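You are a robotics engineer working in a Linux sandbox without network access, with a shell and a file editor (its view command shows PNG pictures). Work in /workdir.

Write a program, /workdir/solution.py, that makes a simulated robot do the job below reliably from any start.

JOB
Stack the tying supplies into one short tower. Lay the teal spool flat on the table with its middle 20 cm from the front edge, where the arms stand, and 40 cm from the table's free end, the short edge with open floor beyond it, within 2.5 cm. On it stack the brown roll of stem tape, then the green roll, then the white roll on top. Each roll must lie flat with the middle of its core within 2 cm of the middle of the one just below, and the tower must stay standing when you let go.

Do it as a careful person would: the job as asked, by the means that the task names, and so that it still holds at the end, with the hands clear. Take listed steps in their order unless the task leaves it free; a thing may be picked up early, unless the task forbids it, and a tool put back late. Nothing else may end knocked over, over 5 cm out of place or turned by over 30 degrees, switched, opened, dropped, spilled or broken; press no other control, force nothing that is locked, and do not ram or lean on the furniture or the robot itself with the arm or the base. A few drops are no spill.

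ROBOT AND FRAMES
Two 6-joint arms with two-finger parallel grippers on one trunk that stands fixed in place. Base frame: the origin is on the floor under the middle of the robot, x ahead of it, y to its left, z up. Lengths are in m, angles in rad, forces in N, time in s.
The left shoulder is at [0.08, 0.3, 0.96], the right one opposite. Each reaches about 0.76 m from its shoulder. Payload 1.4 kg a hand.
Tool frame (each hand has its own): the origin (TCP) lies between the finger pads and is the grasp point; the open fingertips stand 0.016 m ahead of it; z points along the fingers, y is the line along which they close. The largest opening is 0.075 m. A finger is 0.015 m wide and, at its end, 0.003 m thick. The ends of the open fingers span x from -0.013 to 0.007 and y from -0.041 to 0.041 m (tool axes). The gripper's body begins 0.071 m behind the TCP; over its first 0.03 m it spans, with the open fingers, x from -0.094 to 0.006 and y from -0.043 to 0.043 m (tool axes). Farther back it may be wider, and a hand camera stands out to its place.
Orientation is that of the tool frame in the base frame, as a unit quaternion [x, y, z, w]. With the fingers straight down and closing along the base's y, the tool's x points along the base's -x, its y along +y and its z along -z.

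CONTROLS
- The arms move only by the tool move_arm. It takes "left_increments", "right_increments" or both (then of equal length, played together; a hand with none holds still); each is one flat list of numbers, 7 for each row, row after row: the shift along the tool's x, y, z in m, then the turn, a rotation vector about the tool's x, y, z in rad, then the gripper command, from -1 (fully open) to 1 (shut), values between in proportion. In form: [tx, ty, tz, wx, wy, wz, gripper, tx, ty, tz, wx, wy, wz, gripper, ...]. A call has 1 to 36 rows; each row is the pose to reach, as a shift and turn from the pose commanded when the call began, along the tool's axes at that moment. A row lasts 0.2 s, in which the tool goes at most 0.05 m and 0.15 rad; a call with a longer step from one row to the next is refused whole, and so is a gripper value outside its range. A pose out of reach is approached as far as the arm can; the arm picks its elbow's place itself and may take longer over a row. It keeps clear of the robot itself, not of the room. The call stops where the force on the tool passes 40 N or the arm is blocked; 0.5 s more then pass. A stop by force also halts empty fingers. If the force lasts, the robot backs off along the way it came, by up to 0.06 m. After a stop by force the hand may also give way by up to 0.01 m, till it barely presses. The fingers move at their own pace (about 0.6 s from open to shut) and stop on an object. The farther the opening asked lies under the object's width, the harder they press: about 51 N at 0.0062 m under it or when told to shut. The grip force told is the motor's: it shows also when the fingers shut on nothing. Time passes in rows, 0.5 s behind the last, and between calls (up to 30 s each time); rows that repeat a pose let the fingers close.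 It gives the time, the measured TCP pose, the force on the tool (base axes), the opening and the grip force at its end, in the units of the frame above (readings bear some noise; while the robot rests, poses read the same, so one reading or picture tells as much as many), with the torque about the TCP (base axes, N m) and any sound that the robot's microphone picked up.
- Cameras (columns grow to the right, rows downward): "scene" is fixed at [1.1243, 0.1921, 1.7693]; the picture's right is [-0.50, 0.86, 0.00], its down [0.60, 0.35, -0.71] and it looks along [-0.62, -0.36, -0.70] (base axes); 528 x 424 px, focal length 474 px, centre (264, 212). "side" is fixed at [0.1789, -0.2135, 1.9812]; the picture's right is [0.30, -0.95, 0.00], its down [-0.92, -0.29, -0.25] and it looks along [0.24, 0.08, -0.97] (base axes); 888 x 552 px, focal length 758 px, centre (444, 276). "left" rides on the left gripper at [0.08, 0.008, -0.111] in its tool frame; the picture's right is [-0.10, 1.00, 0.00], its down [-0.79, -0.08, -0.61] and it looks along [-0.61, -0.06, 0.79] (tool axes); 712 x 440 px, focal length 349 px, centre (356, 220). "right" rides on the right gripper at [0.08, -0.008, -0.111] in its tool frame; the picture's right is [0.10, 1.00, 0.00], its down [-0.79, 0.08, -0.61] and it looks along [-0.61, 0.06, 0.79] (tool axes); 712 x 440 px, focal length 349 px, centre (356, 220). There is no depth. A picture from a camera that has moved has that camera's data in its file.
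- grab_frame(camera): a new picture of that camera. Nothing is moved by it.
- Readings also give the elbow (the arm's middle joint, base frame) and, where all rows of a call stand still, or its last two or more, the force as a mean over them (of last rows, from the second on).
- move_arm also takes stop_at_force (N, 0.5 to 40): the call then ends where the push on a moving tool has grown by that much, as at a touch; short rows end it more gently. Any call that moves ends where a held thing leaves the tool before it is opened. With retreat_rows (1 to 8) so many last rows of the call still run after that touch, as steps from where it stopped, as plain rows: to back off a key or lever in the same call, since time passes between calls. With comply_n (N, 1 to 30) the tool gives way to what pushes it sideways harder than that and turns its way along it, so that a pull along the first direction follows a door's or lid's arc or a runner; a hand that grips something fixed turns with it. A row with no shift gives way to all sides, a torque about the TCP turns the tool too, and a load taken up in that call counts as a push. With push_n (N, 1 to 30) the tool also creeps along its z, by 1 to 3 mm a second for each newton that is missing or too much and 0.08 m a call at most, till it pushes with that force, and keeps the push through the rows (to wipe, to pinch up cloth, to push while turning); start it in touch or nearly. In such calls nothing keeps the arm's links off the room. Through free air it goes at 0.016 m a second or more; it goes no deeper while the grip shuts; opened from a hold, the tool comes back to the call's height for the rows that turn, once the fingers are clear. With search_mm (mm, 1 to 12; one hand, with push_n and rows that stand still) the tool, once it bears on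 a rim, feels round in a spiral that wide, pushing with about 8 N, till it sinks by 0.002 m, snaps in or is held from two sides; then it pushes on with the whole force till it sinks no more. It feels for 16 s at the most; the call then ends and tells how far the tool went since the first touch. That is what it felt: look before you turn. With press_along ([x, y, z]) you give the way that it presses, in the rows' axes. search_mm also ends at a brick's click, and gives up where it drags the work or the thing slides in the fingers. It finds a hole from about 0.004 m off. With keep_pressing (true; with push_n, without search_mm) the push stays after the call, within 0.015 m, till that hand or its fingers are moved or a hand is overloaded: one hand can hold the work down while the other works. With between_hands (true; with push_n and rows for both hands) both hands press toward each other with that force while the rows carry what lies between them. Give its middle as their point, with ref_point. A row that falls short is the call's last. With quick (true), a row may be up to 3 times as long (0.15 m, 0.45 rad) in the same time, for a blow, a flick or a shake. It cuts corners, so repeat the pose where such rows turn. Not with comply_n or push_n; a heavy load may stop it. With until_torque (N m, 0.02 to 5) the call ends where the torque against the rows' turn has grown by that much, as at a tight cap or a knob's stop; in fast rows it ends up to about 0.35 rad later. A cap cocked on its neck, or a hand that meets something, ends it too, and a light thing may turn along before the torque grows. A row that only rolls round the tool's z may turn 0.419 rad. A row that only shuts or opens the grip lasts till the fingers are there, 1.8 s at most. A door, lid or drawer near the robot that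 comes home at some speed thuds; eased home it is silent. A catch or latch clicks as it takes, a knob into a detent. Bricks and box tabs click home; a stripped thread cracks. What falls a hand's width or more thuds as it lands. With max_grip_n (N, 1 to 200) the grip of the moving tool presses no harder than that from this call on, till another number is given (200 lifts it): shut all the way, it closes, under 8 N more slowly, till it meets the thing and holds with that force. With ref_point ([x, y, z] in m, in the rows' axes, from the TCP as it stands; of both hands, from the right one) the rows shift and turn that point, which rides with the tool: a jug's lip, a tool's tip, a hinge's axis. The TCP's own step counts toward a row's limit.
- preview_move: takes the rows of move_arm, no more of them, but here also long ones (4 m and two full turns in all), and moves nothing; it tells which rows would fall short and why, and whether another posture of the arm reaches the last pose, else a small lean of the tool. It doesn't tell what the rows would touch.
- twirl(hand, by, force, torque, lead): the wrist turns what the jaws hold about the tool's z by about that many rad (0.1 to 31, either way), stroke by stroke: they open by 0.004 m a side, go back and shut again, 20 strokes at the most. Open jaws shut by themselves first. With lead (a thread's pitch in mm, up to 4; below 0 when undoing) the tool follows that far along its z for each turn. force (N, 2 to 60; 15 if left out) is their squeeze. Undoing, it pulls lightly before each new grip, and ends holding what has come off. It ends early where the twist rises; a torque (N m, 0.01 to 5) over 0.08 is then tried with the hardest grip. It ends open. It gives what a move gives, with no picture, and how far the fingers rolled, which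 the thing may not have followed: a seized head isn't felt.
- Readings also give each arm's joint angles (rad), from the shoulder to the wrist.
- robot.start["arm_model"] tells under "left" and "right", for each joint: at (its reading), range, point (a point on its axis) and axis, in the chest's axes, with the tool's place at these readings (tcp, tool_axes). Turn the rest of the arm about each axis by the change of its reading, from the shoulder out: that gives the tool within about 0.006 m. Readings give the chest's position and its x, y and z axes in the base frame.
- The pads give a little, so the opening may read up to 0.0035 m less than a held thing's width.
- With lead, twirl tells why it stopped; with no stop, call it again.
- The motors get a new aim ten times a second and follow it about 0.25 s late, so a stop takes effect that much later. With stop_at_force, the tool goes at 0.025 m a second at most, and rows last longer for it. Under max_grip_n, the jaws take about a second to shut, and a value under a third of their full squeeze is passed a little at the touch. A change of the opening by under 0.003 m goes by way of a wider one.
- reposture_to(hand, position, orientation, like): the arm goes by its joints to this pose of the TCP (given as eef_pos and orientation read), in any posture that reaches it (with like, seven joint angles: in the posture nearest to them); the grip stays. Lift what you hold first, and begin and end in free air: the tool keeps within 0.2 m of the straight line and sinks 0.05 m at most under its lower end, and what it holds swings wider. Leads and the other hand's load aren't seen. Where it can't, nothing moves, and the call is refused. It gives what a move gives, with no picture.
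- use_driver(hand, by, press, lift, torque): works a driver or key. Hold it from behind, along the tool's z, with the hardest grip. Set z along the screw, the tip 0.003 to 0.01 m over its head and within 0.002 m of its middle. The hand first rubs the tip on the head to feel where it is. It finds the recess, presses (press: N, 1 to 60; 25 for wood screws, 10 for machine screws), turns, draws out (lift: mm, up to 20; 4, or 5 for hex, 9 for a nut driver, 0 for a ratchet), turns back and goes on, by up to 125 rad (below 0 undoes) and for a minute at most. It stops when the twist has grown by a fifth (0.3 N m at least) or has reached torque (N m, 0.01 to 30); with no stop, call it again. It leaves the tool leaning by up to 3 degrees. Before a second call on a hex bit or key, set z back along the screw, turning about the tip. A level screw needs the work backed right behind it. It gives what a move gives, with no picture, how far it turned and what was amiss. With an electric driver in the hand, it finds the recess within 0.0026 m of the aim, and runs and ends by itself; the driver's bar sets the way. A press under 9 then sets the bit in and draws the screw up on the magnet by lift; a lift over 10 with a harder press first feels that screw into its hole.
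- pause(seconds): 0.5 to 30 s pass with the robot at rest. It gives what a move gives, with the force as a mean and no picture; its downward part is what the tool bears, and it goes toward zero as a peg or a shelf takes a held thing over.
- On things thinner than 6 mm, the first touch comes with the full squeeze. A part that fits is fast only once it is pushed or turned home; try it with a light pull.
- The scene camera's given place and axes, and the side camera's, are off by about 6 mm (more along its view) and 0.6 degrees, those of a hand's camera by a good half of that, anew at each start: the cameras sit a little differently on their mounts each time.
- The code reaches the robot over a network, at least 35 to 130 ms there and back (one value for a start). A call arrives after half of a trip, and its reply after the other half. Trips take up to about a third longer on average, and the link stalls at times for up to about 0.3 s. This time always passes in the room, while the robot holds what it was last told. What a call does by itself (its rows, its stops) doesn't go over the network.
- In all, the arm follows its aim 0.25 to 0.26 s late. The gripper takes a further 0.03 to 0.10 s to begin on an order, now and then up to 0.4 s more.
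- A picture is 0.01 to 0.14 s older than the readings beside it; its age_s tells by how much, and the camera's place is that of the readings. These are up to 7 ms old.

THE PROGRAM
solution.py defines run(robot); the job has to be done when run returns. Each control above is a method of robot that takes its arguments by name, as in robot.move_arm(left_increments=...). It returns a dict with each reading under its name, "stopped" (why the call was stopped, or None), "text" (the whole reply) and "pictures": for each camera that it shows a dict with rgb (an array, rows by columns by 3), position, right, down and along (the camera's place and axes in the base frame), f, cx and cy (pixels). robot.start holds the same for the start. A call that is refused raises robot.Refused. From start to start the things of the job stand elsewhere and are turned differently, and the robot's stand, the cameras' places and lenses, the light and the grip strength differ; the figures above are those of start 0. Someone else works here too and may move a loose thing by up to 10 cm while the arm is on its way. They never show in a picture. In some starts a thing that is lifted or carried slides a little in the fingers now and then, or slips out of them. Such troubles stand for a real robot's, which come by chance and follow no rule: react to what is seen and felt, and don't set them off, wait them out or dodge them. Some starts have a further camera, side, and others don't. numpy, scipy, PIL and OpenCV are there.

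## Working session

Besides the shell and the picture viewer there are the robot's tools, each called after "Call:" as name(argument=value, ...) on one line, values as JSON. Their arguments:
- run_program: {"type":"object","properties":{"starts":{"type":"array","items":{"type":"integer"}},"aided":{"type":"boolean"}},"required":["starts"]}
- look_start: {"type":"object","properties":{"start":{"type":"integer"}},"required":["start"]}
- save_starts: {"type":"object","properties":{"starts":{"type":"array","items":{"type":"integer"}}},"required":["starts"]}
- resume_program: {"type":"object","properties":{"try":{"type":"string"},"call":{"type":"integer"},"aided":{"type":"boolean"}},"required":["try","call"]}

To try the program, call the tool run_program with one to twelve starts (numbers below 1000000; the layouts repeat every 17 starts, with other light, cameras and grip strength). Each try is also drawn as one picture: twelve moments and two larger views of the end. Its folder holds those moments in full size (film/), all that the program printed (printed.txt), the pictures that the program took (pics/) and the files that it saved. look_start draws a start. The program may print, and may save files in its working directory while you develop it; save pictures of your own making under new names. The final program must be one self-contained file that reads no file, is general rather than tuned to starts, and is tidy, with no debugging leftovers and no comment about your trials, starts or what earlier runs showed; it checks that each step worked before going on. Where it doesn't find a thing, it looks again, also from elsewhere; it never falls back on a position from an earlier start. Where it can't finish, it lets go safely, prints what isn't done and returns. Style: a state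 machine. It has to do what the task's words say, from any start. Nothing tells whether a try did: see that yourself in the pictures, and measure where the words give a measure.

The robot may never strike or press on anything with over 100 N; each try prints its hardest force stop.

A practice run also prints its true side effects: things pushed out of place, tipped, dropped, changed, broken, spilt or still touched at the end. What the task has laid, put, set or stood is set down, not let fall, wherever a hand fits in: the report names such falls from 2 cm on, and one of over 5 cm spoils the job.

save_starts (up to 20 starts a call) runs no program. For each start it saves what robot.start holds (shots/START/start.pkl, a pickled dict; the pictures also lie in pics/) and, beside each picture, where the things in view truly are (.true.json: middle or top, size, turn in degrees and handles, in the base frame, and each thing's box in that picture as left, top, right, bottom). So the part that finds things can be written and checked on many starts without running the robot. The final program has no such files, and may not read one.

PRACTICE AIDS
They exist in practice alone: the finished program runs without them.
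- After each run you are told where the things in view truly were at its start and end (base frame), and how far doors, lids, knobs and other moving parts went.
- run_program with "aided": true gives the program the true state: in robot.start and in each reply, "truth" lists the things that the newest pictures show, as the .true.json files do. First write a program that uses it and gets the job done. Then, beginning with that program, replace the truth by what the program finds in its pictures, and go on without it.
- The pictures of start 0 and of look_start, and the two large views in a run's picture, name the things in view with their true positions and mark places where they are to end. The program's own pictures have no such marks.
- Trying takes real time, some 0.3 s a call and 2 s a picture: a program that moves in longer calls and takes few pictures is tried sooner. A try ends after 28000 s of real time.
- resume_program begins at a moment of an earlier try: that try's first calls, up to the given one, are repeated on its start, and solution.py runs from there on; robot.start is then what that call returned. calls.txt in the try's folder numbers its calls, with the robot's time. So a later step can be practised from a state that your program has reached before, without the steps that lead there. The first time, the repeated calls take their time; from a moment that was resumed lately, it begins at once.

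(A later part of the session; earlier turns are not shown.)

Call:
run_program(starts=[3,5,6,7,10,11,14,15], aided=true)

```text
start 3: the program ran to its end; ended at 31 s after 36 calls; force stops 0; side effects: none; picture: runs/003_start3/film.png
truly, at the start (base frame, m): trim spool middle [0.47, 0.207, 0.91], turned -90.0 degrees; bouquet table top [0.63, -0.05, 0.9], turned -90.0 degrees; stem tape middle [0.437, -0.01, 0.906], turned 72.0 degrees; stem tape middle [0.458, 0.085, 0.906], turned 174.0 degrees; stem tape middle [0.52, -0.103, 0.906], turned -90.0 degrees; aspidistra leaf middle [0.487, -0.308, 0.909], turned -85.0 degrees; leaf shine spray middle [0.69, -0.193, 1.012], turned 110.0 degrees; leaf shine spray trigger middle [0.7, -0.222, 1.08], turned to -0.0 degrees (shut 0.0, open 20.0)
truly, at the end (base frame, m): trim spool middle [0.47, 0.207, 0.91], turned -90.0 degrees; bouquet table top [0.63, -0.05, 0.9], turned -90.0 degrees; stem tape middle [0.437, -0.01, 0.906], turned 72.0 degrees; stem tape middle [0.458, 0.085, 0.906], turned 174.0 degrees; stem tape middle [0.52, -0.103, 0.906], turned -90.0 degrees; aspidistra leaf middle [0.487, -0.308, 0.909], turned -85.0 degrees
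truly, parts that move: leaf shine spray trigger turns from 0 (shut) to 20 (open) degrees: -0 at the start, -0 to -0 on the way, -0 at the end

start 5: the program ran to its end; ended at 33 s after 36 calls; force stops 0; side effects: none; picture: runs/003_start5/film.png
truly, at the start (base frame, m): trim spool middle [0.462, 0.096, 0.91], turned -89.0 degrees; bouquet table top [0.63, -0.1, 0.9], turned -90.0 degrees; stem tape middle [0.396, -0.12, 0.906], turned -90.0 degrees; stem tape middle [0.451, -0.017, 0.906], turned 171.0 degrees; stem tape middle [0.529, -0.153, 0.906], turned -3.0 degrees; aspidistra leaf middle [0.443, -0.395, 0.909], turned -85.0 degrees; leaf shine spray middle [0.646, -0.28, 1.012], turned 110.0 degrees; leaf shine spray trigger middle [0.656, -0.309, 1.08], turned to -0.0 degrees (shut 0.0, open 20.0)
truly, at the end (base frame, m): trim spool middle [0.462, 0.096, 0.91], turned -89.0 degrees; bouquet table top [0.63, -0.1, 0.9], turned -90.0 degrees; stem tape middle [0.396, -0.12, 0.906], turned -90.0 degrees; stem tape middle [0.451, -0.017, 0.906], turned 171.0 degrees; stem tape middle [0.529, -0.153, 0.906], turned -3.0 degrees; aspidistra leaf middle [0.443, -0.395, 0.909], turned -85.0 degrees; leaf shine spray trigger middle [0.656, -0.309, 1.08], turned to -0.0 degrees (shut 0.0, open 20.0); leaf shine spray middle [0.646, -0.28, 1.012], turned 110.0 degrees
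truly, parts that move: leaf shine spray trigger turns from 0 (shut) to 20 (open) degrees: -0 at the start, -0 to -0 on the way, -0 at the end

start 6: the program ran to its end; ended at 27 s after 28 calls; force stops 0; side effects: none; picture: runs/003_start6/film.png
truly, at the start (base frame, m): trim spool middle [0.506, 0.213, 0.91], turned -4.0 degrees; bouquet table top [0.73, 0.0, 0.9], turned -90.0 degrees; stem tape middle [0.501, -0.008, 0.906], turned -158.0 degrees; stem tape middle [0.545, 0.088, 0.906], turned 82.0 degrees; stem tape middle [0.589, -0.09, 0.906], turned -90.0 degrees; aspidistra leaf middle [0.556, -0.295, 0.909], turned -85.0 degrees; leaf shine spray middle [0.759, -0.18, 1.012], turned 110.0 degrees; leaf shine spray trigger middle [0.769, -0.209, 1.08], turned to -0.0 degrees (shut 0.0, open 20.0)
truly, at the end (base frame, m): trim spool middle [0.506, 0.213, 0.91], turned -4.0 degrees; bouquet table top [0.73, 0.0, 0.9], turned -90.0 degrees; stem tape middle [0.501, -0.008, 0.906], turned -158.0 degrees; stem tape middle [0.545, 0.088, 0.906], turned 82.0 degrees; stem tape middle [0.589, -0.09, 0.906], turned -90.0 degrees; aspidistra leaf middle [0.556, -0.295, 0.909], turned -85.0 degrees
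truly, parts that move: leaf shine spray trigger turns from 0 (shut) to 20 (open) degrees: -0 at the start, -0 to -0 on the way, -0 at the end

start 7: the program ran to its end; ended at 31 s after 33 calls; force stops 0; side effects: none; picture: runs/003_start7/film.png
truly, at the start (base frame, m): trim spool middle [0.47, 0.16, 0.91], turned -90.0 degrees; bouquet table top [0.63, -0.1, 0.9], turned -90.0 degrees; stem tape middle [0.451, -0.055, 0.906], turned 175.0 degrees; stem tape middle [0.452, 0.048, 0.906], turned 100.0 degrees; stem tape middle [0.52, -0.15, 0.906], turned -90.0 degrees; aspidistra leaf middle [0.487, -0.355, 0.909], turned -85.0 degrees; leaf shine spray middle [0.69, -0.24, 1.012], turned 110.0 degrees; leaf shine spray trigger middle [0.7, -0.269, 1.08], turned to -0.0 degrees (shut 0.0, open 20.0)
truly, at the end (base frame, m): trim spool middle [0.47, 0.16, 0.91], turned -90.0 degrees; bouquet table top [0.63, -0.1, 0.9], turned -90.0 degrees; stem tape middle [0.451, -0.055, 0.906], turned 175.0 degrees; stem tape middle [0.452, 0.048, 0.906], turned 100.0 degrees; stem tape middle [0.52, -0.15, 0.906], turned -90.0 degrees; aspidistra leaf middle [0.487, -0.355, 0.909], turned -85.0 degrees
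truly, parts that move: leaf shine spray trigger turns from 0 (shut) to 20 (open) degrees: -0 at the start, -0 to -0 on the way, -0 at the end

start 10: the program ran to its end; ended at 29 s after 30 calls; force stops 0; side effects: none; picture: runs/003_start10/film.png
truly, at the start (base frame, m): trim spool middle [0.47, 0.148, 0.91], turned -90.0 degrees; bouquet table top [0.63, 0.0, 0.9], turned -90.0 degrees; stem tape middle [0.429, -0.085, 0.906], turned -68.0 degrees; stem tape middle [0.523, -0.048, 0.906], turned 177.0 degrees; stem tape middle [0.52, -0.162, 0.906], turned -90.0 degrees; aspidistra leaf middle [0.487, -0.367, 0.909], turned -85.0 degrees; leaf shine spray middle [0.69, -0.252, 1.012], turned 110.0 degrees; leaf shine spray trigger middle [0.7, -0.281, 1.08], turned to -0.0 degrees (shut 0.0, open 20.0)
truly, at the end (base frame, m): trim spool middle [0.47, 0.148, 0.91], turned -90.0 degrees; bouquet table top [0.63, 0.0, 0.9], turned -90.0 degrees; stem tape middle [0.429, -0.085, 0.906], turned -68.0 degrees; stem tape middle [0.523, -0.048, 0.906], turned 177.0 degrees; stem tape middle [0.52, -0.162, 0.906], turned -90.0 degrees; aspidistra leaf middle [0.487, -0.367, 0.909], turned -85.0 degrees
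truly, parts that move: leaf shine spray trigger turns from 0 (shut) to 20 (open) degrees: -0 at the start, -0 to -0 on the way, -0 at the end

start 11: the program ran to its end; ended at 30 s after 33 calls; force stops 0; side effects: none; picture: runs/003_start11/film.png
truly, at the start (base frame, m): trim spool middle [0.376, 0.158, 0.91], turned -93.0 degrees; bouquet table top [0.58, -0.05, 0.9], turned -90.0 degrees; stem tape middle [0.37, -0.064, 0.906], turned -26.0 degrees; stem tape middle [0.406, 0.05, 0.906], turned 97.0 degrees; stem tape middle [0.47, -0.103, 0.906], turned -90.0 degrees; aspidistra leaf middle [0.437, -0.308, 0.909], turned -85.0 degrees
truly, at the end (base frame, m): trim spool middle [0.376, 0.158, 0.91], turned -93.0 degrees; bouquet table top [0.58, -0.05, 0.9], turned -90.0 degrees; stem tape middle [0.37, -0.064, 0.906], turned -26.0 degrees; stem tape middle [0.406, 0.05, 0.906], turned 97.0 degrees; stem tape middle [0.47, -0.103, 0.906], turned -90.0 degrees; aspidistra leaf middle [0.437, -0.308, 0.909], turned -85.0 degrees
truly, parts that move: leaf shine spray trigger turns from 0 (shut) to 20 (open) degrees: -0 at the start, -0 to -0 on the way, -0 at the end

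start 14: the program ran to its end; ended at 33 s after 36 calls; force stops 0; side effects: none; picture: runs/003_start14/film.png
truly, at the start (base frame, m): trim spool middle [0.42, 0.21, 0.91], turned -90.0 degrees; bouquet table top [0.58, -0.05, 0.9], turned -90.0 degrees; stem tape middle [0.39, -0.03, 0.906], turned -90.0 degrees; stem tape middle [0.398, 0.064, 0.906], turned -93.0 degrees; stem tape middle [0.47, -0.1, 0.906], turned -90.0 degrees; aspidistra leaf middle [0.437, -0.305, 0.909], turned -85.0 degrees
truly, at the end (base frame, m): trim spool middle [0.42, 0.21, 0.91], turned -90.0 degrees; bouquet table top [0.58, -0.05, 0.9], turned -90.0 degrees; stem tape middle [0.388, -0.094, 0.906], turned -92.0 degrees; stem tape middle [0.398, 0.064, 0.906], turned -93.0 degrees; stem tape middle [0.47, -0.1, 0.906], turned -90.0 degrees; aspidistra leaf middle [0.437, -0.305, 0.909], turned -85.0 degrees
truly, parts that move: leaf shine spray trigger turns from 0 (shut) to 20 (open) degrees: -0 at the start, -0 to -0 on the way, -0 at the end

start 15: the program ran to its end; ended at 31 s after 33 calls; force stops 0; side effects: none; picture: runs/003_start15/film.png
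truly, at the start (base frame, m): trim spool middle [0.484, 0.131, 0.91], turned 175.0 degrees; bouquet table top [0.63, -0.1, 0.9], turned -90.0 degrees; stem tape middle [0.431, -0.114, 0.906], turned -73.0 degrees; stem tape middle [0.427, -0.01, 0.906], turned 136.0 degrees; stem tape middle [0.52, -0.156, 0.906], turned -90.0 degrees; aspidistra leaf middle [0.487, -0.361, 0.909], turned -85.0 degrees; leaf shine spray middle [0.69, -0.246, 1.012], turned 110.0 degrees; leaf shine spray trigger middle [0.7, -0.275, 1.08], turned to -0.0 degrees (shut 0.0, open 20.0)
truly, at the end (base frame, m): trim spool middle [0.484, 0.131, 0.91], turned 175.0 degrees; bouquet table top [0.63, -0.1, 0.9], turned -90.0 degrees; stem tape middle [0.431, -0.114, 0.906], turned -73.0 degrees; stem tape middle [0.427, -0.01, 0.906], turned 136.0 degrees; stem tape middle [0.52, -0.156, 0.906], turned -90.0 degrees; aspidistra leaf middle [0.487, -0.361, 0.909], turned -85.0 degrees
truly, parts that move: leaf shine spray trigger turns from 0 (shut) to 20 (open) degrees: -0 at the start, -0 to -0 on the way, -0 at the end
```

```bash
cd /workdir; cat > dev/data.py <<'E'
import pickle, glob, json, numpy as np
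KINDS=['spool','brown','green','white']
def label(things):
    out={}; tapes=[t for t in things if t['name']=='stem tape']
    for t in things:
        if t['name']=='trim spool': out['spool']=t
    if len(tapes)==3:
        for k,t in zip(KINDS[1:],tapes): out[k]=t
    for t in things:
        if t['name']=='bouquet table': out['table']=t
    return out
def fixed():
    for i in range(17):
        s=pickle.load(open(f'/workdir/shots/{i}/start.pkl','rb'))
        T=label(json.load(open(f'/workdir/shots/{i}/pics/000_scene.true.json'))['things'])
        for c in ('scene','side'):
            p=dict(s['pictures'][c]); p['cam']=c; p['id']=f's{i}{c}'; p['T']=T; yield p
    for p in logged():
        if p['cam'] in ('scene','side'): yield p
def logged():
    for f in sorted(glob.glob('/workdir/runs/003_*/log.pkl')):
        log=pickle.load(open(f,'rb')); T0=label(log[1]['truth']); T1=label(log[-1]['truth'])
        for j,p in enumerate(log):
            T=dict(T0)
            for k in KINDS:
                if k in T1 and any(t.get('centre')==T1[k]['centre'] for t in p['truth']): T[k]=T1[k]
            p['T']=T; p['id']=f.split('/')[-2][9:]+f"_{j}{p['cam']}{p['tag']}"; yield p
def hand():
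    return [p for p in logged() if p['cam'] in('left','right')]
E
python3 - <<'E'
import sys; sys.path.insert(0,'dev')
from data import *
from PIL import Image, ImageDraw
H=hand(); print(len(H)); print(H[0]['truth'][:2])
sel=[p for p in H if 'hover' in p['tag']]
W=Image.new('RGB',(5*400,8*160))
for k,p in enumerate(sel[:40]):
    im=Image.fromarray(p['rgb'][:285]).resize((400,160),Image.LANCZOS); ImageDraw.Draw(im).text((2,148),p['id'],fill=(255,255,0)); W.paste(im,(k%5*400,k//5*160))
W.save('/tmp/a.png')
E
```

```text
80
[{'name': 'trim spool', 'centre': [0.47, 0.148, 0.91], 'size': [0.104, 0.104, 0.019], 'yaw': -90.0, 'tilt': 0, 'foot_top_z': [0.9, 0.919]}, {'name': 'bouquet table', 'top': [0.63, 0.0, 0.9], 'size': [0.8, 0.44], 'yaw': -90.0}]
```

View /tmp/a.png

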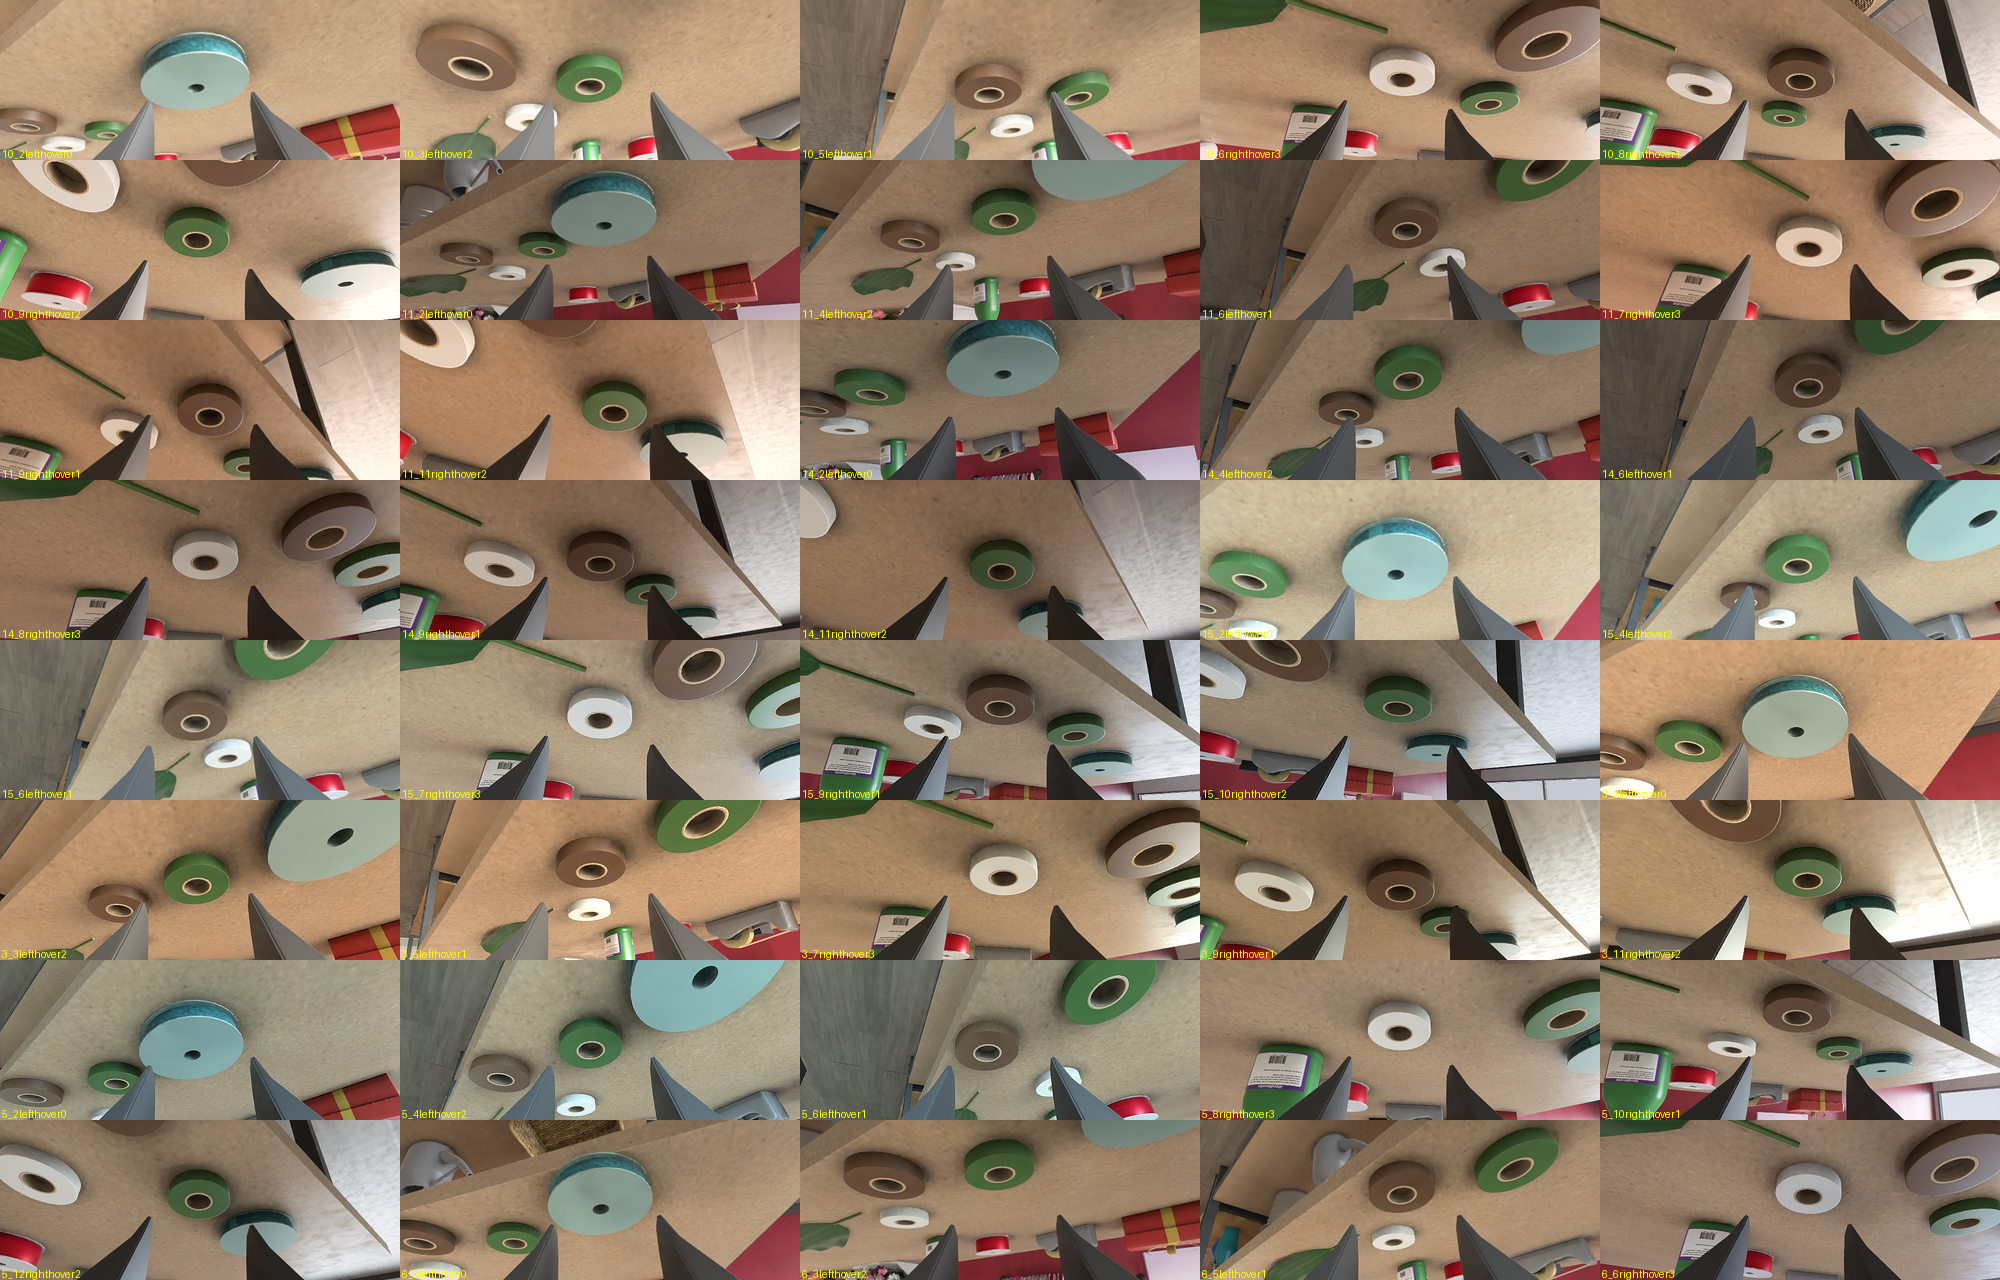

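```bash
cd /workdir; cat > dev/vis.py <<'E'
import numpy as np, cv2
from dataclasses import dataclass
from scipy.spatial.transform import Rotation
UP=np.array([0.,0,1])
def unit(v): return v/np.linalg.norm(v,axis=-1,keepdims=True)
@dataclass(frozen=True)
class Shape:
    radius: float
    height: float
    cores: tuple
SPOOL=Shape(0.052,0.019,(0.008,))
ROLL=Shape(0.033,0.0127,(0.0127,0.0147))
SHAPES={'spool':SPOOL,'brown':ROLL,'green':ROLL,'white':ROLL}
class View:
    def __init__(s,p):
        s.origin=np.array(p['position'],float)
        s.axes=Rotation.from_matrix(np.array([p['right'],p['down'],p['along']],float)).as_matrix()
        s.f=p['f']; s.centre=np.array([p['cx'],p['cy']])-0.5
        s.log=np.log(cv2.GaussianBlur(p['rgb'].astype(np.float32),(0,0),0.7)+12.)
    def pixel(s,P):
        q=(P-s.origin)@s.axes.T
        return q[...,:2]/np.maximum(q[...,2:],1e-3)*s.f+s.centre
    def ray(s,uv):
        q=(np.asarray(uv,float)-s.centre)/s.f
        return np.concatenate([q,np.ones_like(q[...,:1])],-1)@s.axes
    def sample(s,uv):
        m=uv.reshape(-1,uv.shape[-2],2).astype(np.float32)
        out=cv2.remap(s.log,m,None,cv2.INTER_LINEAR,borderMode=cv2.BORDER_REPLICATE)
        return out.reshape(uv.shape[:-1]+(3,))
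    def inside(s,uv):
        h,w=s.log.shape[:2]
        return (uv[...,0]>2)&(uv[...,0]<w-3)&(uv[...,1]>2)&(uv[...,1]<h-3)
def frame_of(n):
    a=unit(np.cross([0,1.,0],n)); return a,np.cross(n,a)
def outline(view,shape,top,n):
    "rows: radius, depth, angle"
    a,b=frame_of(n); eye=view.origin-top
    rows=[]
    for k,(r,d,cnt) in enumerate([(shape.radius,0,72),(shape.radius,shape.height,72)]+[(r,0,32) for r in shape.cores]):
        t=np.arange(cnt)*2*np.pi/cnt
        if d: t=t[np.cos(t)*(eye@a)+np.sin(t)*(eye@b)>r*1.5]
        rows.append(np.c_[np.full(len(t),r),np.full(len(t),d),t,np.full(len(t),k)])
    return np.vstack(rows)
def place(O,top,n,turn=0.):
    a,b=frame_of(n); t=O[:,2:3]+turn
    return top+O[:,:1]*(np.cos(t)*a+np.sin(t)*b)-O[:,1:2]*n
def fit(view,shape,top,n,sig_pos,sig_tilt,spans=(8,6,4,3,2,2,1.5,1.5),dbg=None):
    x0=np.r_[top,n[:2]/n[2]]; x=x0.copy()
    prior=1/np.r_[np.broadcast_to(sig_pos,3),sig_tilt,sig_tilt]
    pose=lambda x:(x[:3],unit(np.r_[x[3:],1]))
    for span in spans:
        O=outline(view,shape,*pose(x))
        uv=view.pixel(place(O,*pose(x)))
        nr=unit(view.pixel(place(O,*pose(x),0.01))-uv)[:,::-1]*[1,-1]
        s=np.arange(-2*span-1,2*span+1.01,0.5)
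        prof=view.sample(uv[:,None]+nr[:,None]*s[:,None])
        g=np.linalg.norm(prof[:,2:]-prof[:,:-2],axis=2); s=s[1:-1]
        peak=(g[:,1:-1]>=g[:,:-2])&(g[:,1:-1]>g[:,2:])
        q=g/(g+0.06)
        val=peak*q[:,1:-1]*np.exp(-0.5*(s[1:-1]/span)**2)
        j=val.argmax(1)+1; i=np.arange(len(j))
        den=g[i,j-1]-2*g[i,j]+g[i,j+1]
        off=s[j]+0.25*(g[i,j-1]-g[i,j+1])/np.minimum(den,-1e-6)*peak[i,j-1]
        w0=q[i,j]*peak[i,j-1]*view.inside(uv)
        J=np.stack([((view.pixel(place(O,*pose(x+d)))-uv)*nr).sum(1)/1e-4 for d in np.eye(5)*1e-4],1)
        dx=np.zeros(5)
        for c in (span,span/2,span/3):
            w=w0/(1+((off-J@dx)/c)**2)**2
            dx=np.linalg.solve((J.T*w)@J/4+np.diag(prior**2),(J.T*w)@off/4+prior**2*(x0-x))
        x=x+dx
    res=off-J@dx
    good=(np.abs(res)<0.8)*(g[i,j]>0.02)*view.inside(uv)
    if dbg is not None: dbg.update(O=O,res=res,w=w0,uv=uv,nr=nr,off=off,J=J)
    return *pose(x),good.mean()
def circle_kernel(r,step,width):
    n=int((r+3*width)/step); y,x=np.mgrid[-n:n+1,-n:n+1]*step
    z=x+1j*y; w=np.exp(-0.5*((np.abs(z)-r)/width)**2)
    k=w/w.sum()*np.exp(2j*np.angle(z))
    return k.real.astype(np.float32),k.imag.astype(np.float32)
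def rim_map(view,shape,mid,n,half,step,width):
    a,b=frame_of(n); t=np.arange(-half,half+step/2,step)
    P=mid+t[None,:,None]*a+t[:,None,None]*b
    uv=view.pixel(P); img=view.sample(uv); ok=view.inside(uv)
    gx=cv2.Sobel(img,cv2.CV_32F,1,0)/8; gy=cv2.Sobel(img,cv2.CV_32F,0,1)/8
    c=(gx*gx-gy*gy).sum(2); s=2*(gx*gy).sum(2); m=(gx*gx+gy*gy).sum(2)
    nrm=ok/(cv2.GaussianBlur(m,(0,0),width/step)+0.02**2)
    c=(c*nrm).astype(np.float32); s=(s*nrm).astype(np.float32)
    out=[]
    for r in (shape.radius,np.mean(shape.cores)):
        kc,ks=circle_kernel(r,step,width)
        out.append(cv2.filter2D(c,-1,kc)+cv2.filter2D(s,-1,ks))
    return P,np.sqrt(np.maximum(out[0],0)*np.maximum(out[1],0))
def draw(im,view,shape,top,n,col=(255,255,0)):
    for u in view.pixel(place(outline(view,shape,top,n),top,n)):
        cv2.circle(im,(int(round(u[0]*16)),int(round(u[1]*16))),10,col,-1,cv2.LINE_AA,4)
E
cat > dev/t1.py <<'E'
import sys,time; sys.path.insert(0,'/workdir/dev')
from data import *; from vis import *
from PIL import Image
H=hand(); tiles=[]; RES={}
for p in H:
    k=KINDS[int(p['tag'][-1])]; sh=SHAPES[k]; v=View(p)
    tr=np.array(p['T'][k]['centre']); tr[2]=0.9+sh.height
    t0=time.time(); best=[]
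    side=unit(np.cross(UP,v.axes[2]))
    for pitch in (-6,-3,0,3,6):
      for sc in (0.9,1,1.1):
        Rm=Rotation.from_rotvec(side*np.radians(pitch)).as_matrix()
        mid=v.origin+sc*Rm@(tr-v.origin); n=Rm@UP
        P,S=rim_map(v,sh,mid,n,0.09,0.0015,0.002)
        S=S*(np.linalg.norm(P-mid,axis=2)<0.04)
        i=np.unravel_index(S.argmax(),S.shape); best.append((S[i],P[i],n))
    sc,c,n=max(best,key=lambda b:b[0]); t1=time.time()
    d={}; c2,n2,q=fit(v,sh,c,n,0.05,0.3,dbg=d)
    Rl=Rotation.align_vectors([UP],[n2])[0]
    e=p['tcp']+Rl.apply(c2-p['tcp'])-tr
    rv=np.degrees(Rl.as_rotvec()); fw=np.cross(side,UP)
    sg=np.sign(((d['uv']-v.pixel(c2))*d['nr']).sum(1))
    for kk in range(2+len(sh.cores)):
        m=(d['O'][:,3]==kk)&(np.abs(d['res'])<2); RES.setdefault((k,kk),[]).append(np.median((d['res']*sg)[m]))
    print(f"{p['id']:20s} {sc:.2f} q {q:.2f} pitch {rv@side:5.1f} roll {rv@fw:5.1f} err {1e3*e@fw:5.1f} {1e3*e@side:5.1f} {1e3*e[2]:5.1f}")
    im=p['rgb'].copy(); draw(im,v,sh,c2,n2); u=v.pixel(c2).astype(int)
    tiles.append(Image.fromarray(im).crop((u[0]-120,u[1]-95,u[0]+120,u[1]+55)))
print(t1-t0,time.time()-t1)
print({k:round(float(np.median(v)),2) for k,v in RES.items()})
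W=Image.new('RGB',(8*240,10*150))
for k,t in enumerate(tiles): W.paste(t,(k%8*240,k//8*150))
W.save('/tmp/a.png')
E
python3 dev/t1.py
```

```text
10_2lefthover0       0.74 q 0.92 pitch   3.9 roll   2.3 err  -0.0  -3.8   9.4
10_3lefthover2       0.88 q 0.70 pitch   4.0 roll   2.0 err   4.8  -9.4  10.3
10_4leftlow2         0.89 q 0.68 pitch   4.2 roll   2.1 err   5.5 -10.6  10.0
10_5lefthover1       0.92 q 0.77 pitch   4.2 roll   2.2 err   6.0 -10.8  12.2
10_6righthover3      0.85 q 0.76 pitch   0.3 roll  -1.3 err   3.6   0.4   3.4
10_7rightlow3        0.84 q 0.82 pitch   0.2 roll  -1.3 err   2.6   0.5   3.4
10_8righthover1      0.97 q 0.78 pitch  -0.2 roll  -1.0 err   4.2   0.4   3.3
10_9righthover2      0.99 q 0.84 pitch  -0.2 roll  -0.8 err   4.6  -1.0   2.8
10_10rightlow2       0.97 q 0.81 pitch  -0.2 roll  -0.7 err   3.9  -1.4   3.4
11_2lefthover0       0.82 q 0.95 pitch  -4.1 roll  -0.5 err   6.7   4.0  -8.9
11_3leftlow0         0.76 q 0.96 pitch  -4.0 roll  -0.4 err   7.0   5.2  -9.6
11_4lefthover2       0.93 q 0.81 pitch  -3.6 roll  -0.0 err   7.9   7.4 -11.2
11_5leftlow2         0.92 q 0.81 pitch  -3.6 roll  -0.1 err   7.6   8.2 -10.4
11_6lefthover1       0.94 q 0.79 pitch  -4.1 roll  -0.1 err   3.8   9.5  -6.5
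11_7righthover3      0.90 q 0.81 pitch   3.9 roll  -2.7 err  -0.6   6.9   8.0
11_8rightlow3        0.89 q 0.82 pitch   4.0 roll  -2.7 err  -0.9   7.3   8.2
11_9righthover1      0.93 q 0.81 pitch   3.5 roll  -1.8 err   3.3   9.5   6.0
11_10rightlow1       0.93 q 0.78 pitch   3.4 roll  -2.0 err   2.8   8.7   6.0
11_11righthover2     0.91 q 0.82 pitch   4.1 roll  -3.6 err   1.9  10.4   8.4
14_2lefthover0       0.72 q 0.64 pitch  -1.6 roll   2.4 err  -3.6   8.8 -12.6
14_3leftlow0         0.76 q 0.94 pitch  -2.8 roll   2.2 err  -2.0   7.2 -11.4
14_4lefthover2       0.94 q 0.84 pitch  -2.6 roll   1.7 err  -5.6  11.5  -7.9
14_5leftlow2         0.94 q 0.82 pitch  -2.5 roll   1.7 err  -5.3  10.1  -8.2
14_6lefthover1       0.92 q 0.87 pitch  -2.4 roll   1.7 err  -8.0  12.3  -4.6
14_7leftlow1         0.90 q 0.82 pitch  -2.4 roll   1.8 err  -8.2  11.8  -4.0
14_8righthover3      0.89 q 0.88 pitch   1.2 roll   1.9 err   0.7   3.2   4.4
14_9righthover1      0.90 q 0.90 pitch   1.0 roll   1.3 err   2.1   2.4   5.6
14_10rightlow1       0.89 q 0.78 pitch   1.1 roll   2.1 err -28.9 -33.6   3.9
14_11righthover2     0.91 q 0.81 pitch   0.9 roll   2.2 err   4.5   4.6   4.3
14_12rightlow2       0.90 q 0.78 pitch   0.8 roll   2.0 err   4.2   4.1   4.8
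15_2lefthover0       0.88 q 0.84 pitch   1.9 roll   0.8 err   0.5  -0.4   5.4
15_3leftlow0         0.78 q 0.92 pitch   1.3 roll   0.7 err   1.0  -0.8   6.6
15_4lefthover2       0.92 q 0.80 pitch   1.3 roll   0.9 err   3.4  -0.9   7.5
15_5leftlow2         0.93 q 0.80 pitch   1.3 roll   1.1 err   2.8  -0.6   7.7
15_6lefthover1       0.93 q 0.82 pitch   1.4 roll   1.0 err   3.1  -2.5   9.7
15_7righthover3      0.83 q 0.92 pitch  -1.5 roll  -0.0 err  -0.7  -1.9  -1.9
15_8rightlow3        0.86 q 0.91 pitch  -1.4 roll  -0.0 err  -0.5  -1.9  -1.3
15_9righthover1      0.98 q 0.85 pitch  -1.7 roll  -0.1 err   0.5  -3.8  -2.6
15_10righthover2     0.95 q 0.85 pitch  -1.7 roll  -0.2 err   1.2  -5.0  -2.3
15_11rightlow2       0.94 q 0.89 pitch  -1.8 roll  -0.6 err  -0.8  -4.5  -1.1
3_2lefthover0        0.76 q 0.96 pitch   0.9 roll   1.5 err  -5.1  -3.4   3.3
3_3lefthover2        0.90 q 0.91 pitch   1.3 roll   2.5 err  -4.7  -3.4   2.7
3_4leftlow2          0.88 q 0.80 pitch   0.7 roll   2.1 err  -4.5  -4.9   3.6
3_5lefthover1        0.86 q 0.85 pitch   1.1 roll   1.9 err  -3.7  -6.2   3.9
3_6leftlow1          0.87 q 0.82 pitch   1.0 roll   2.0 err  -3.9  -6.3   3.6
3_7righthover3       0.87 q 0.85 pitch   0.7 roll   1.4 err  -3.1   4.1   5.6
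3_8rightlow3         0.86 q 0.84 pitch   0.6 roll   1.3 err  -3.0   3.5   5.7
3_9righthover1       0.87 q 0.93 pitch   0.6 roll   0.9 err  -1.3   2.7   7.8
3_10rightlow1        0.88 q 0.91 pitch   0.5 roll   0.9 err  -1.8   1.8   7.2
3_11righthover2      0.93 q 0.92 pitch   0.9 roll   0.9 err  -1.5   4.3   8.8
3_12rightlow2        0.95 q 0.93 pitch   0.9 roll   1.0 err  -1.4   4.3   9.4
5_2lefthover0        0.79 q 0.91 pitch   3.5 roll   3.6 err   1.2  -4.4   7.3
5_3leftlow0          0.70 q 0.91 pitch   3.6 roll   3.6 err   1.9  -6.1   7.4
5_4lefthover2        0.91 q 0.95 pitch   3.6 roll   3.6 err   3.4  -7.1   6.1
5_5leftlow2          0.86 q 0.93 pitch   3.7 roll   3.4 err   3.7  -8.1   6.6
5_6lefthover1        0.87 q 0.94 pitch   3.4 roll   3.4 err   4.8 -10.0   7.7
5_7leftlow1          0.86 q 0.90 pitch   3.5 roll   3.2 err   5.2 -11.4   7.9
5_8righthover3       0.93 q 0.88 pitch  -1.6 roll   1.3 err   4.9   0.9  -6.2
5_9rightlow3         0.92 q 0.88 pitch  -1.6 roll   1.3 err   5.0   0.4  -6.2
5_10righthover1      0.97 q 0.79 pitch  -2.0 roll   1.8 err   7.7  -1.9  -7.8
5_11rightlow1        0.95 q 0.80 pitch  -2.0 roll   1.8 err   7.4  -2.2  -7.6
5_12righthover2      0.98 q 0.91 pitch  -1.7 roll   0.3 err   4.3  -2.6  -4.7
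6_2lefthover0        0.91 q 0.82 pitch  -0.0 roll   3.2 err  -1.6   3.1   0.7
6_3lefthover2        0.92 q 0.82 pitch  -0.3 roll   2.2 err  -0.3   5.3  -1.2
6_4leftlow2          0.90 q 0.82 pitch  -0.3 roll   2.5 err  -0.5   6.1   0.1
6_5lefthover1        0.93 q 0.84 pitch  -0.4 roll   3.2 err  -1.6   6.5   0.7
6_6righthover3       0.86 q 0.92 pitch   2.5 roll  -1.3 err   2.3   4.2   3.0
6_7rightlow3         0.92 q 0.88 pitch   2.6 roll  -1.1 err   2.8   3.8   3.1
6_8righthover1       0.91 q 0.85 pitch   2.3 roll  -1.0 err   5.5   3.4   3.3
6_9rightlow1         0.98 q 0.82 pitch   2.0 roll  -0.8 err   4.8   2.8   2.2
7_2lefthover0        0.72 q 0.97 pitch   2.0 roll  -0.3 err   9.2  -3.9   3.8
7_3leftlow0          0.73 q 0.95 pitch   1.9 roll  -0.3 err   8.7  -3.3   3.5
7_4lefthover2        0.90 q 0.90 pitch   2.2 roll   0.5 err  10.4  -3.0   0.7
7_5leftlow2          0.91 q 0.87 pitch   1.6 roll   0.3 err  10.1  -3.0   1.8
7_6lefthover1        0.89 q 0.85 pitch   2.1 roll  -0.3 err  12.6  -5.7   5.3
7_7righthover3       0.90 q 0.81 pitch   1.6 roll  -0.7 err   5.5   2.1   1.9
7_8rightlow3         0.89 q 0.80 pitch   1.6 roll  -0.6 err   6.5   2.9   1.7
7_9righthover1       0.96 q 0.89 pitch   1.1 roll  -0.5 err   6.6   3.3   3.1
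7_10righthover2      0.94 q 0.94 pitch   1.9 roll  -0.6 err   6.4   4.6   2.4
7_11rightlow2        0.92 q 0.94 pitch   1.9 roll  -0.6 err   7.0   4.8   2.7
0.2559702396392822 0.04724574089050293
{('spool', 0): -0.05, ('spool', 1): 0.12, ('spool', 2): 0.06, ('green', 0): -0.06, ('green', 1): 0.05, ('green', 2): -0.13, ('green', 3): 0.57, ('brown', 0): -0.06, ('brown', 1): 0.06, ('brown', 2): -0.13, ('brown', 3): 0.57, ('white', 0): 0.03, ('white', 1): -0.11, ('white', 2): -0.3, ('white', 3): 0.2}
```

View /tmp/a.png

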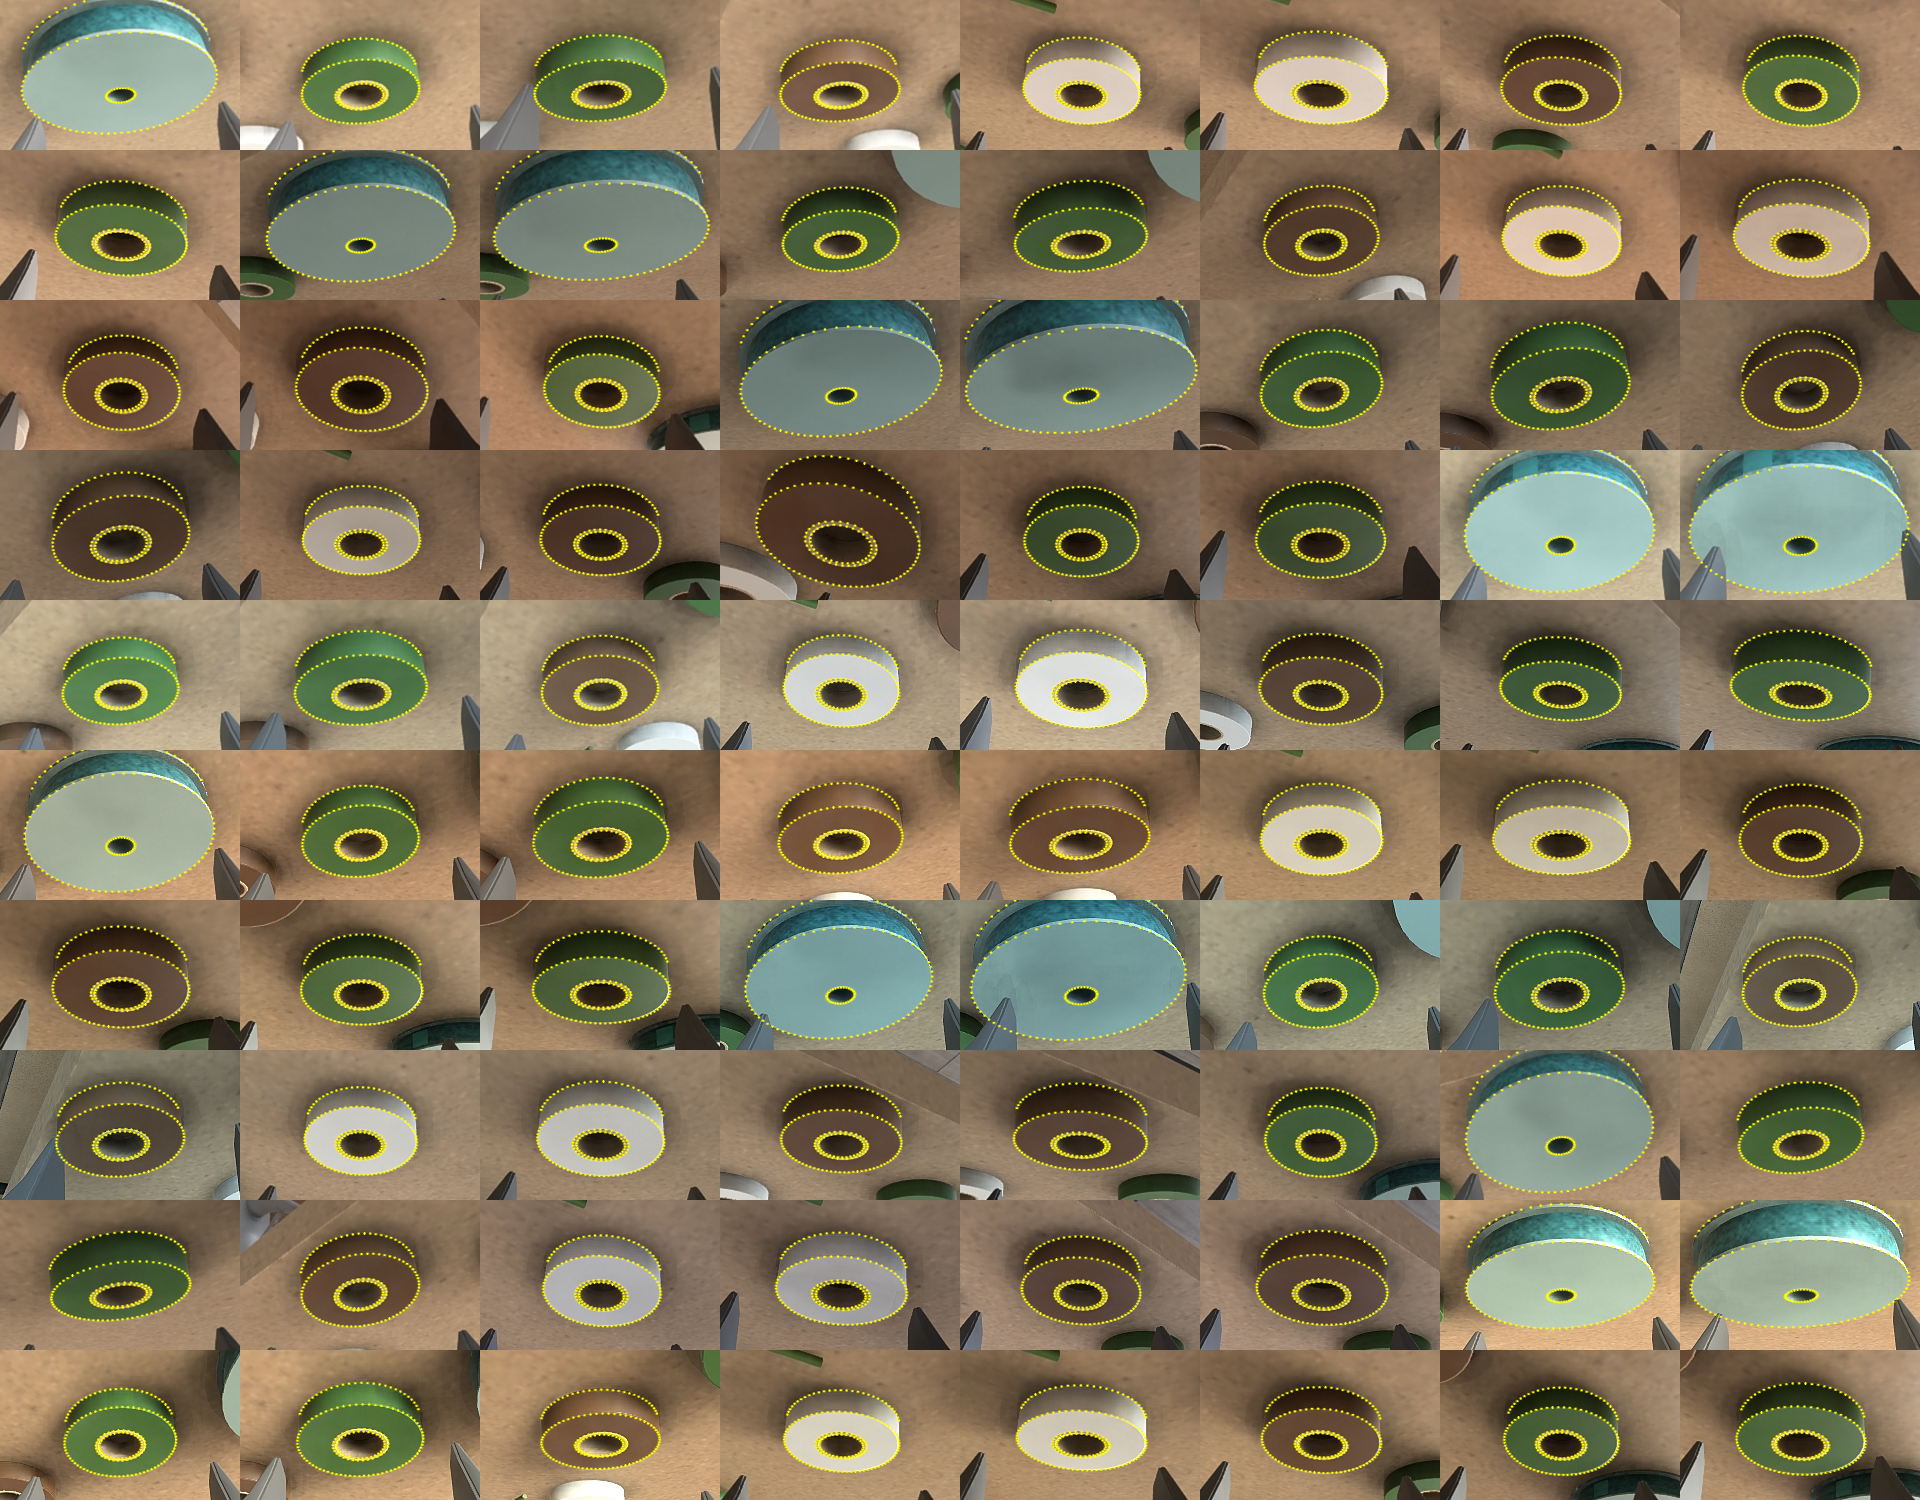

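```bash
cd /workdir; sed -i 's/(0.0127,0.0147)/(0.0127,0.015)/' dev/vis.py; python3 - <<'E'
import sys; sys.path.insert(0,'dev')
from data import *; from vis import *
from PIL import Image, ImageDraw
H=hand()
W=Image.new('RGB',(1600,1000))
for r,(cam,idn) in enumerate((('left','3_3lefthover2'),('right','15_7righthover3'))):
    p=[p for p in H if p['id']==idn][0]; v=View(p)
    print(cam,(p['R'].T@(v.origin-p['tcp'])).round(4),p['opening'])
    for c,(x0,sg) in enumerate(((215,-1),(405,1))):
        im=Image.fromarray(p['rgb']).crop((x0,155,x0+100,255)).resize((500,500),Image.BICUBIC); d=ImageDraw.Draw(im)
        for x in (0.007,0,-0.007):
          for y in (0.0375,0.0405):
            u=(v.pixel(p['tcp']+p['R']@[x,sg*y,0.016])+0.5-[x0,155])*5; d.ellipse([*(u-2),*(u+2)],fill=(255,0,0) if x>0 else (255,255,0))
        W.paste(im,(c*500,r*500))
im=Image.open('runs/002_start0/pics/057_left.png').crop((0,50,200,250)).resize((600,600),Image.BICUBIC); W.paste(im,(1000,0))
im=Image.open('runs/002_start0/pics/071_left.png').crop((300,160,420,240)).resize((600,400),Image.BICUBIC); W.paste(im,(1000,600))
W.save('/tmp/a.png')
E
```

```text
left [ 0.0812  0.0081 -0.1115] 0.0749
right [ 0.0811 -0.0082 -0.1098] 0.0751
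```

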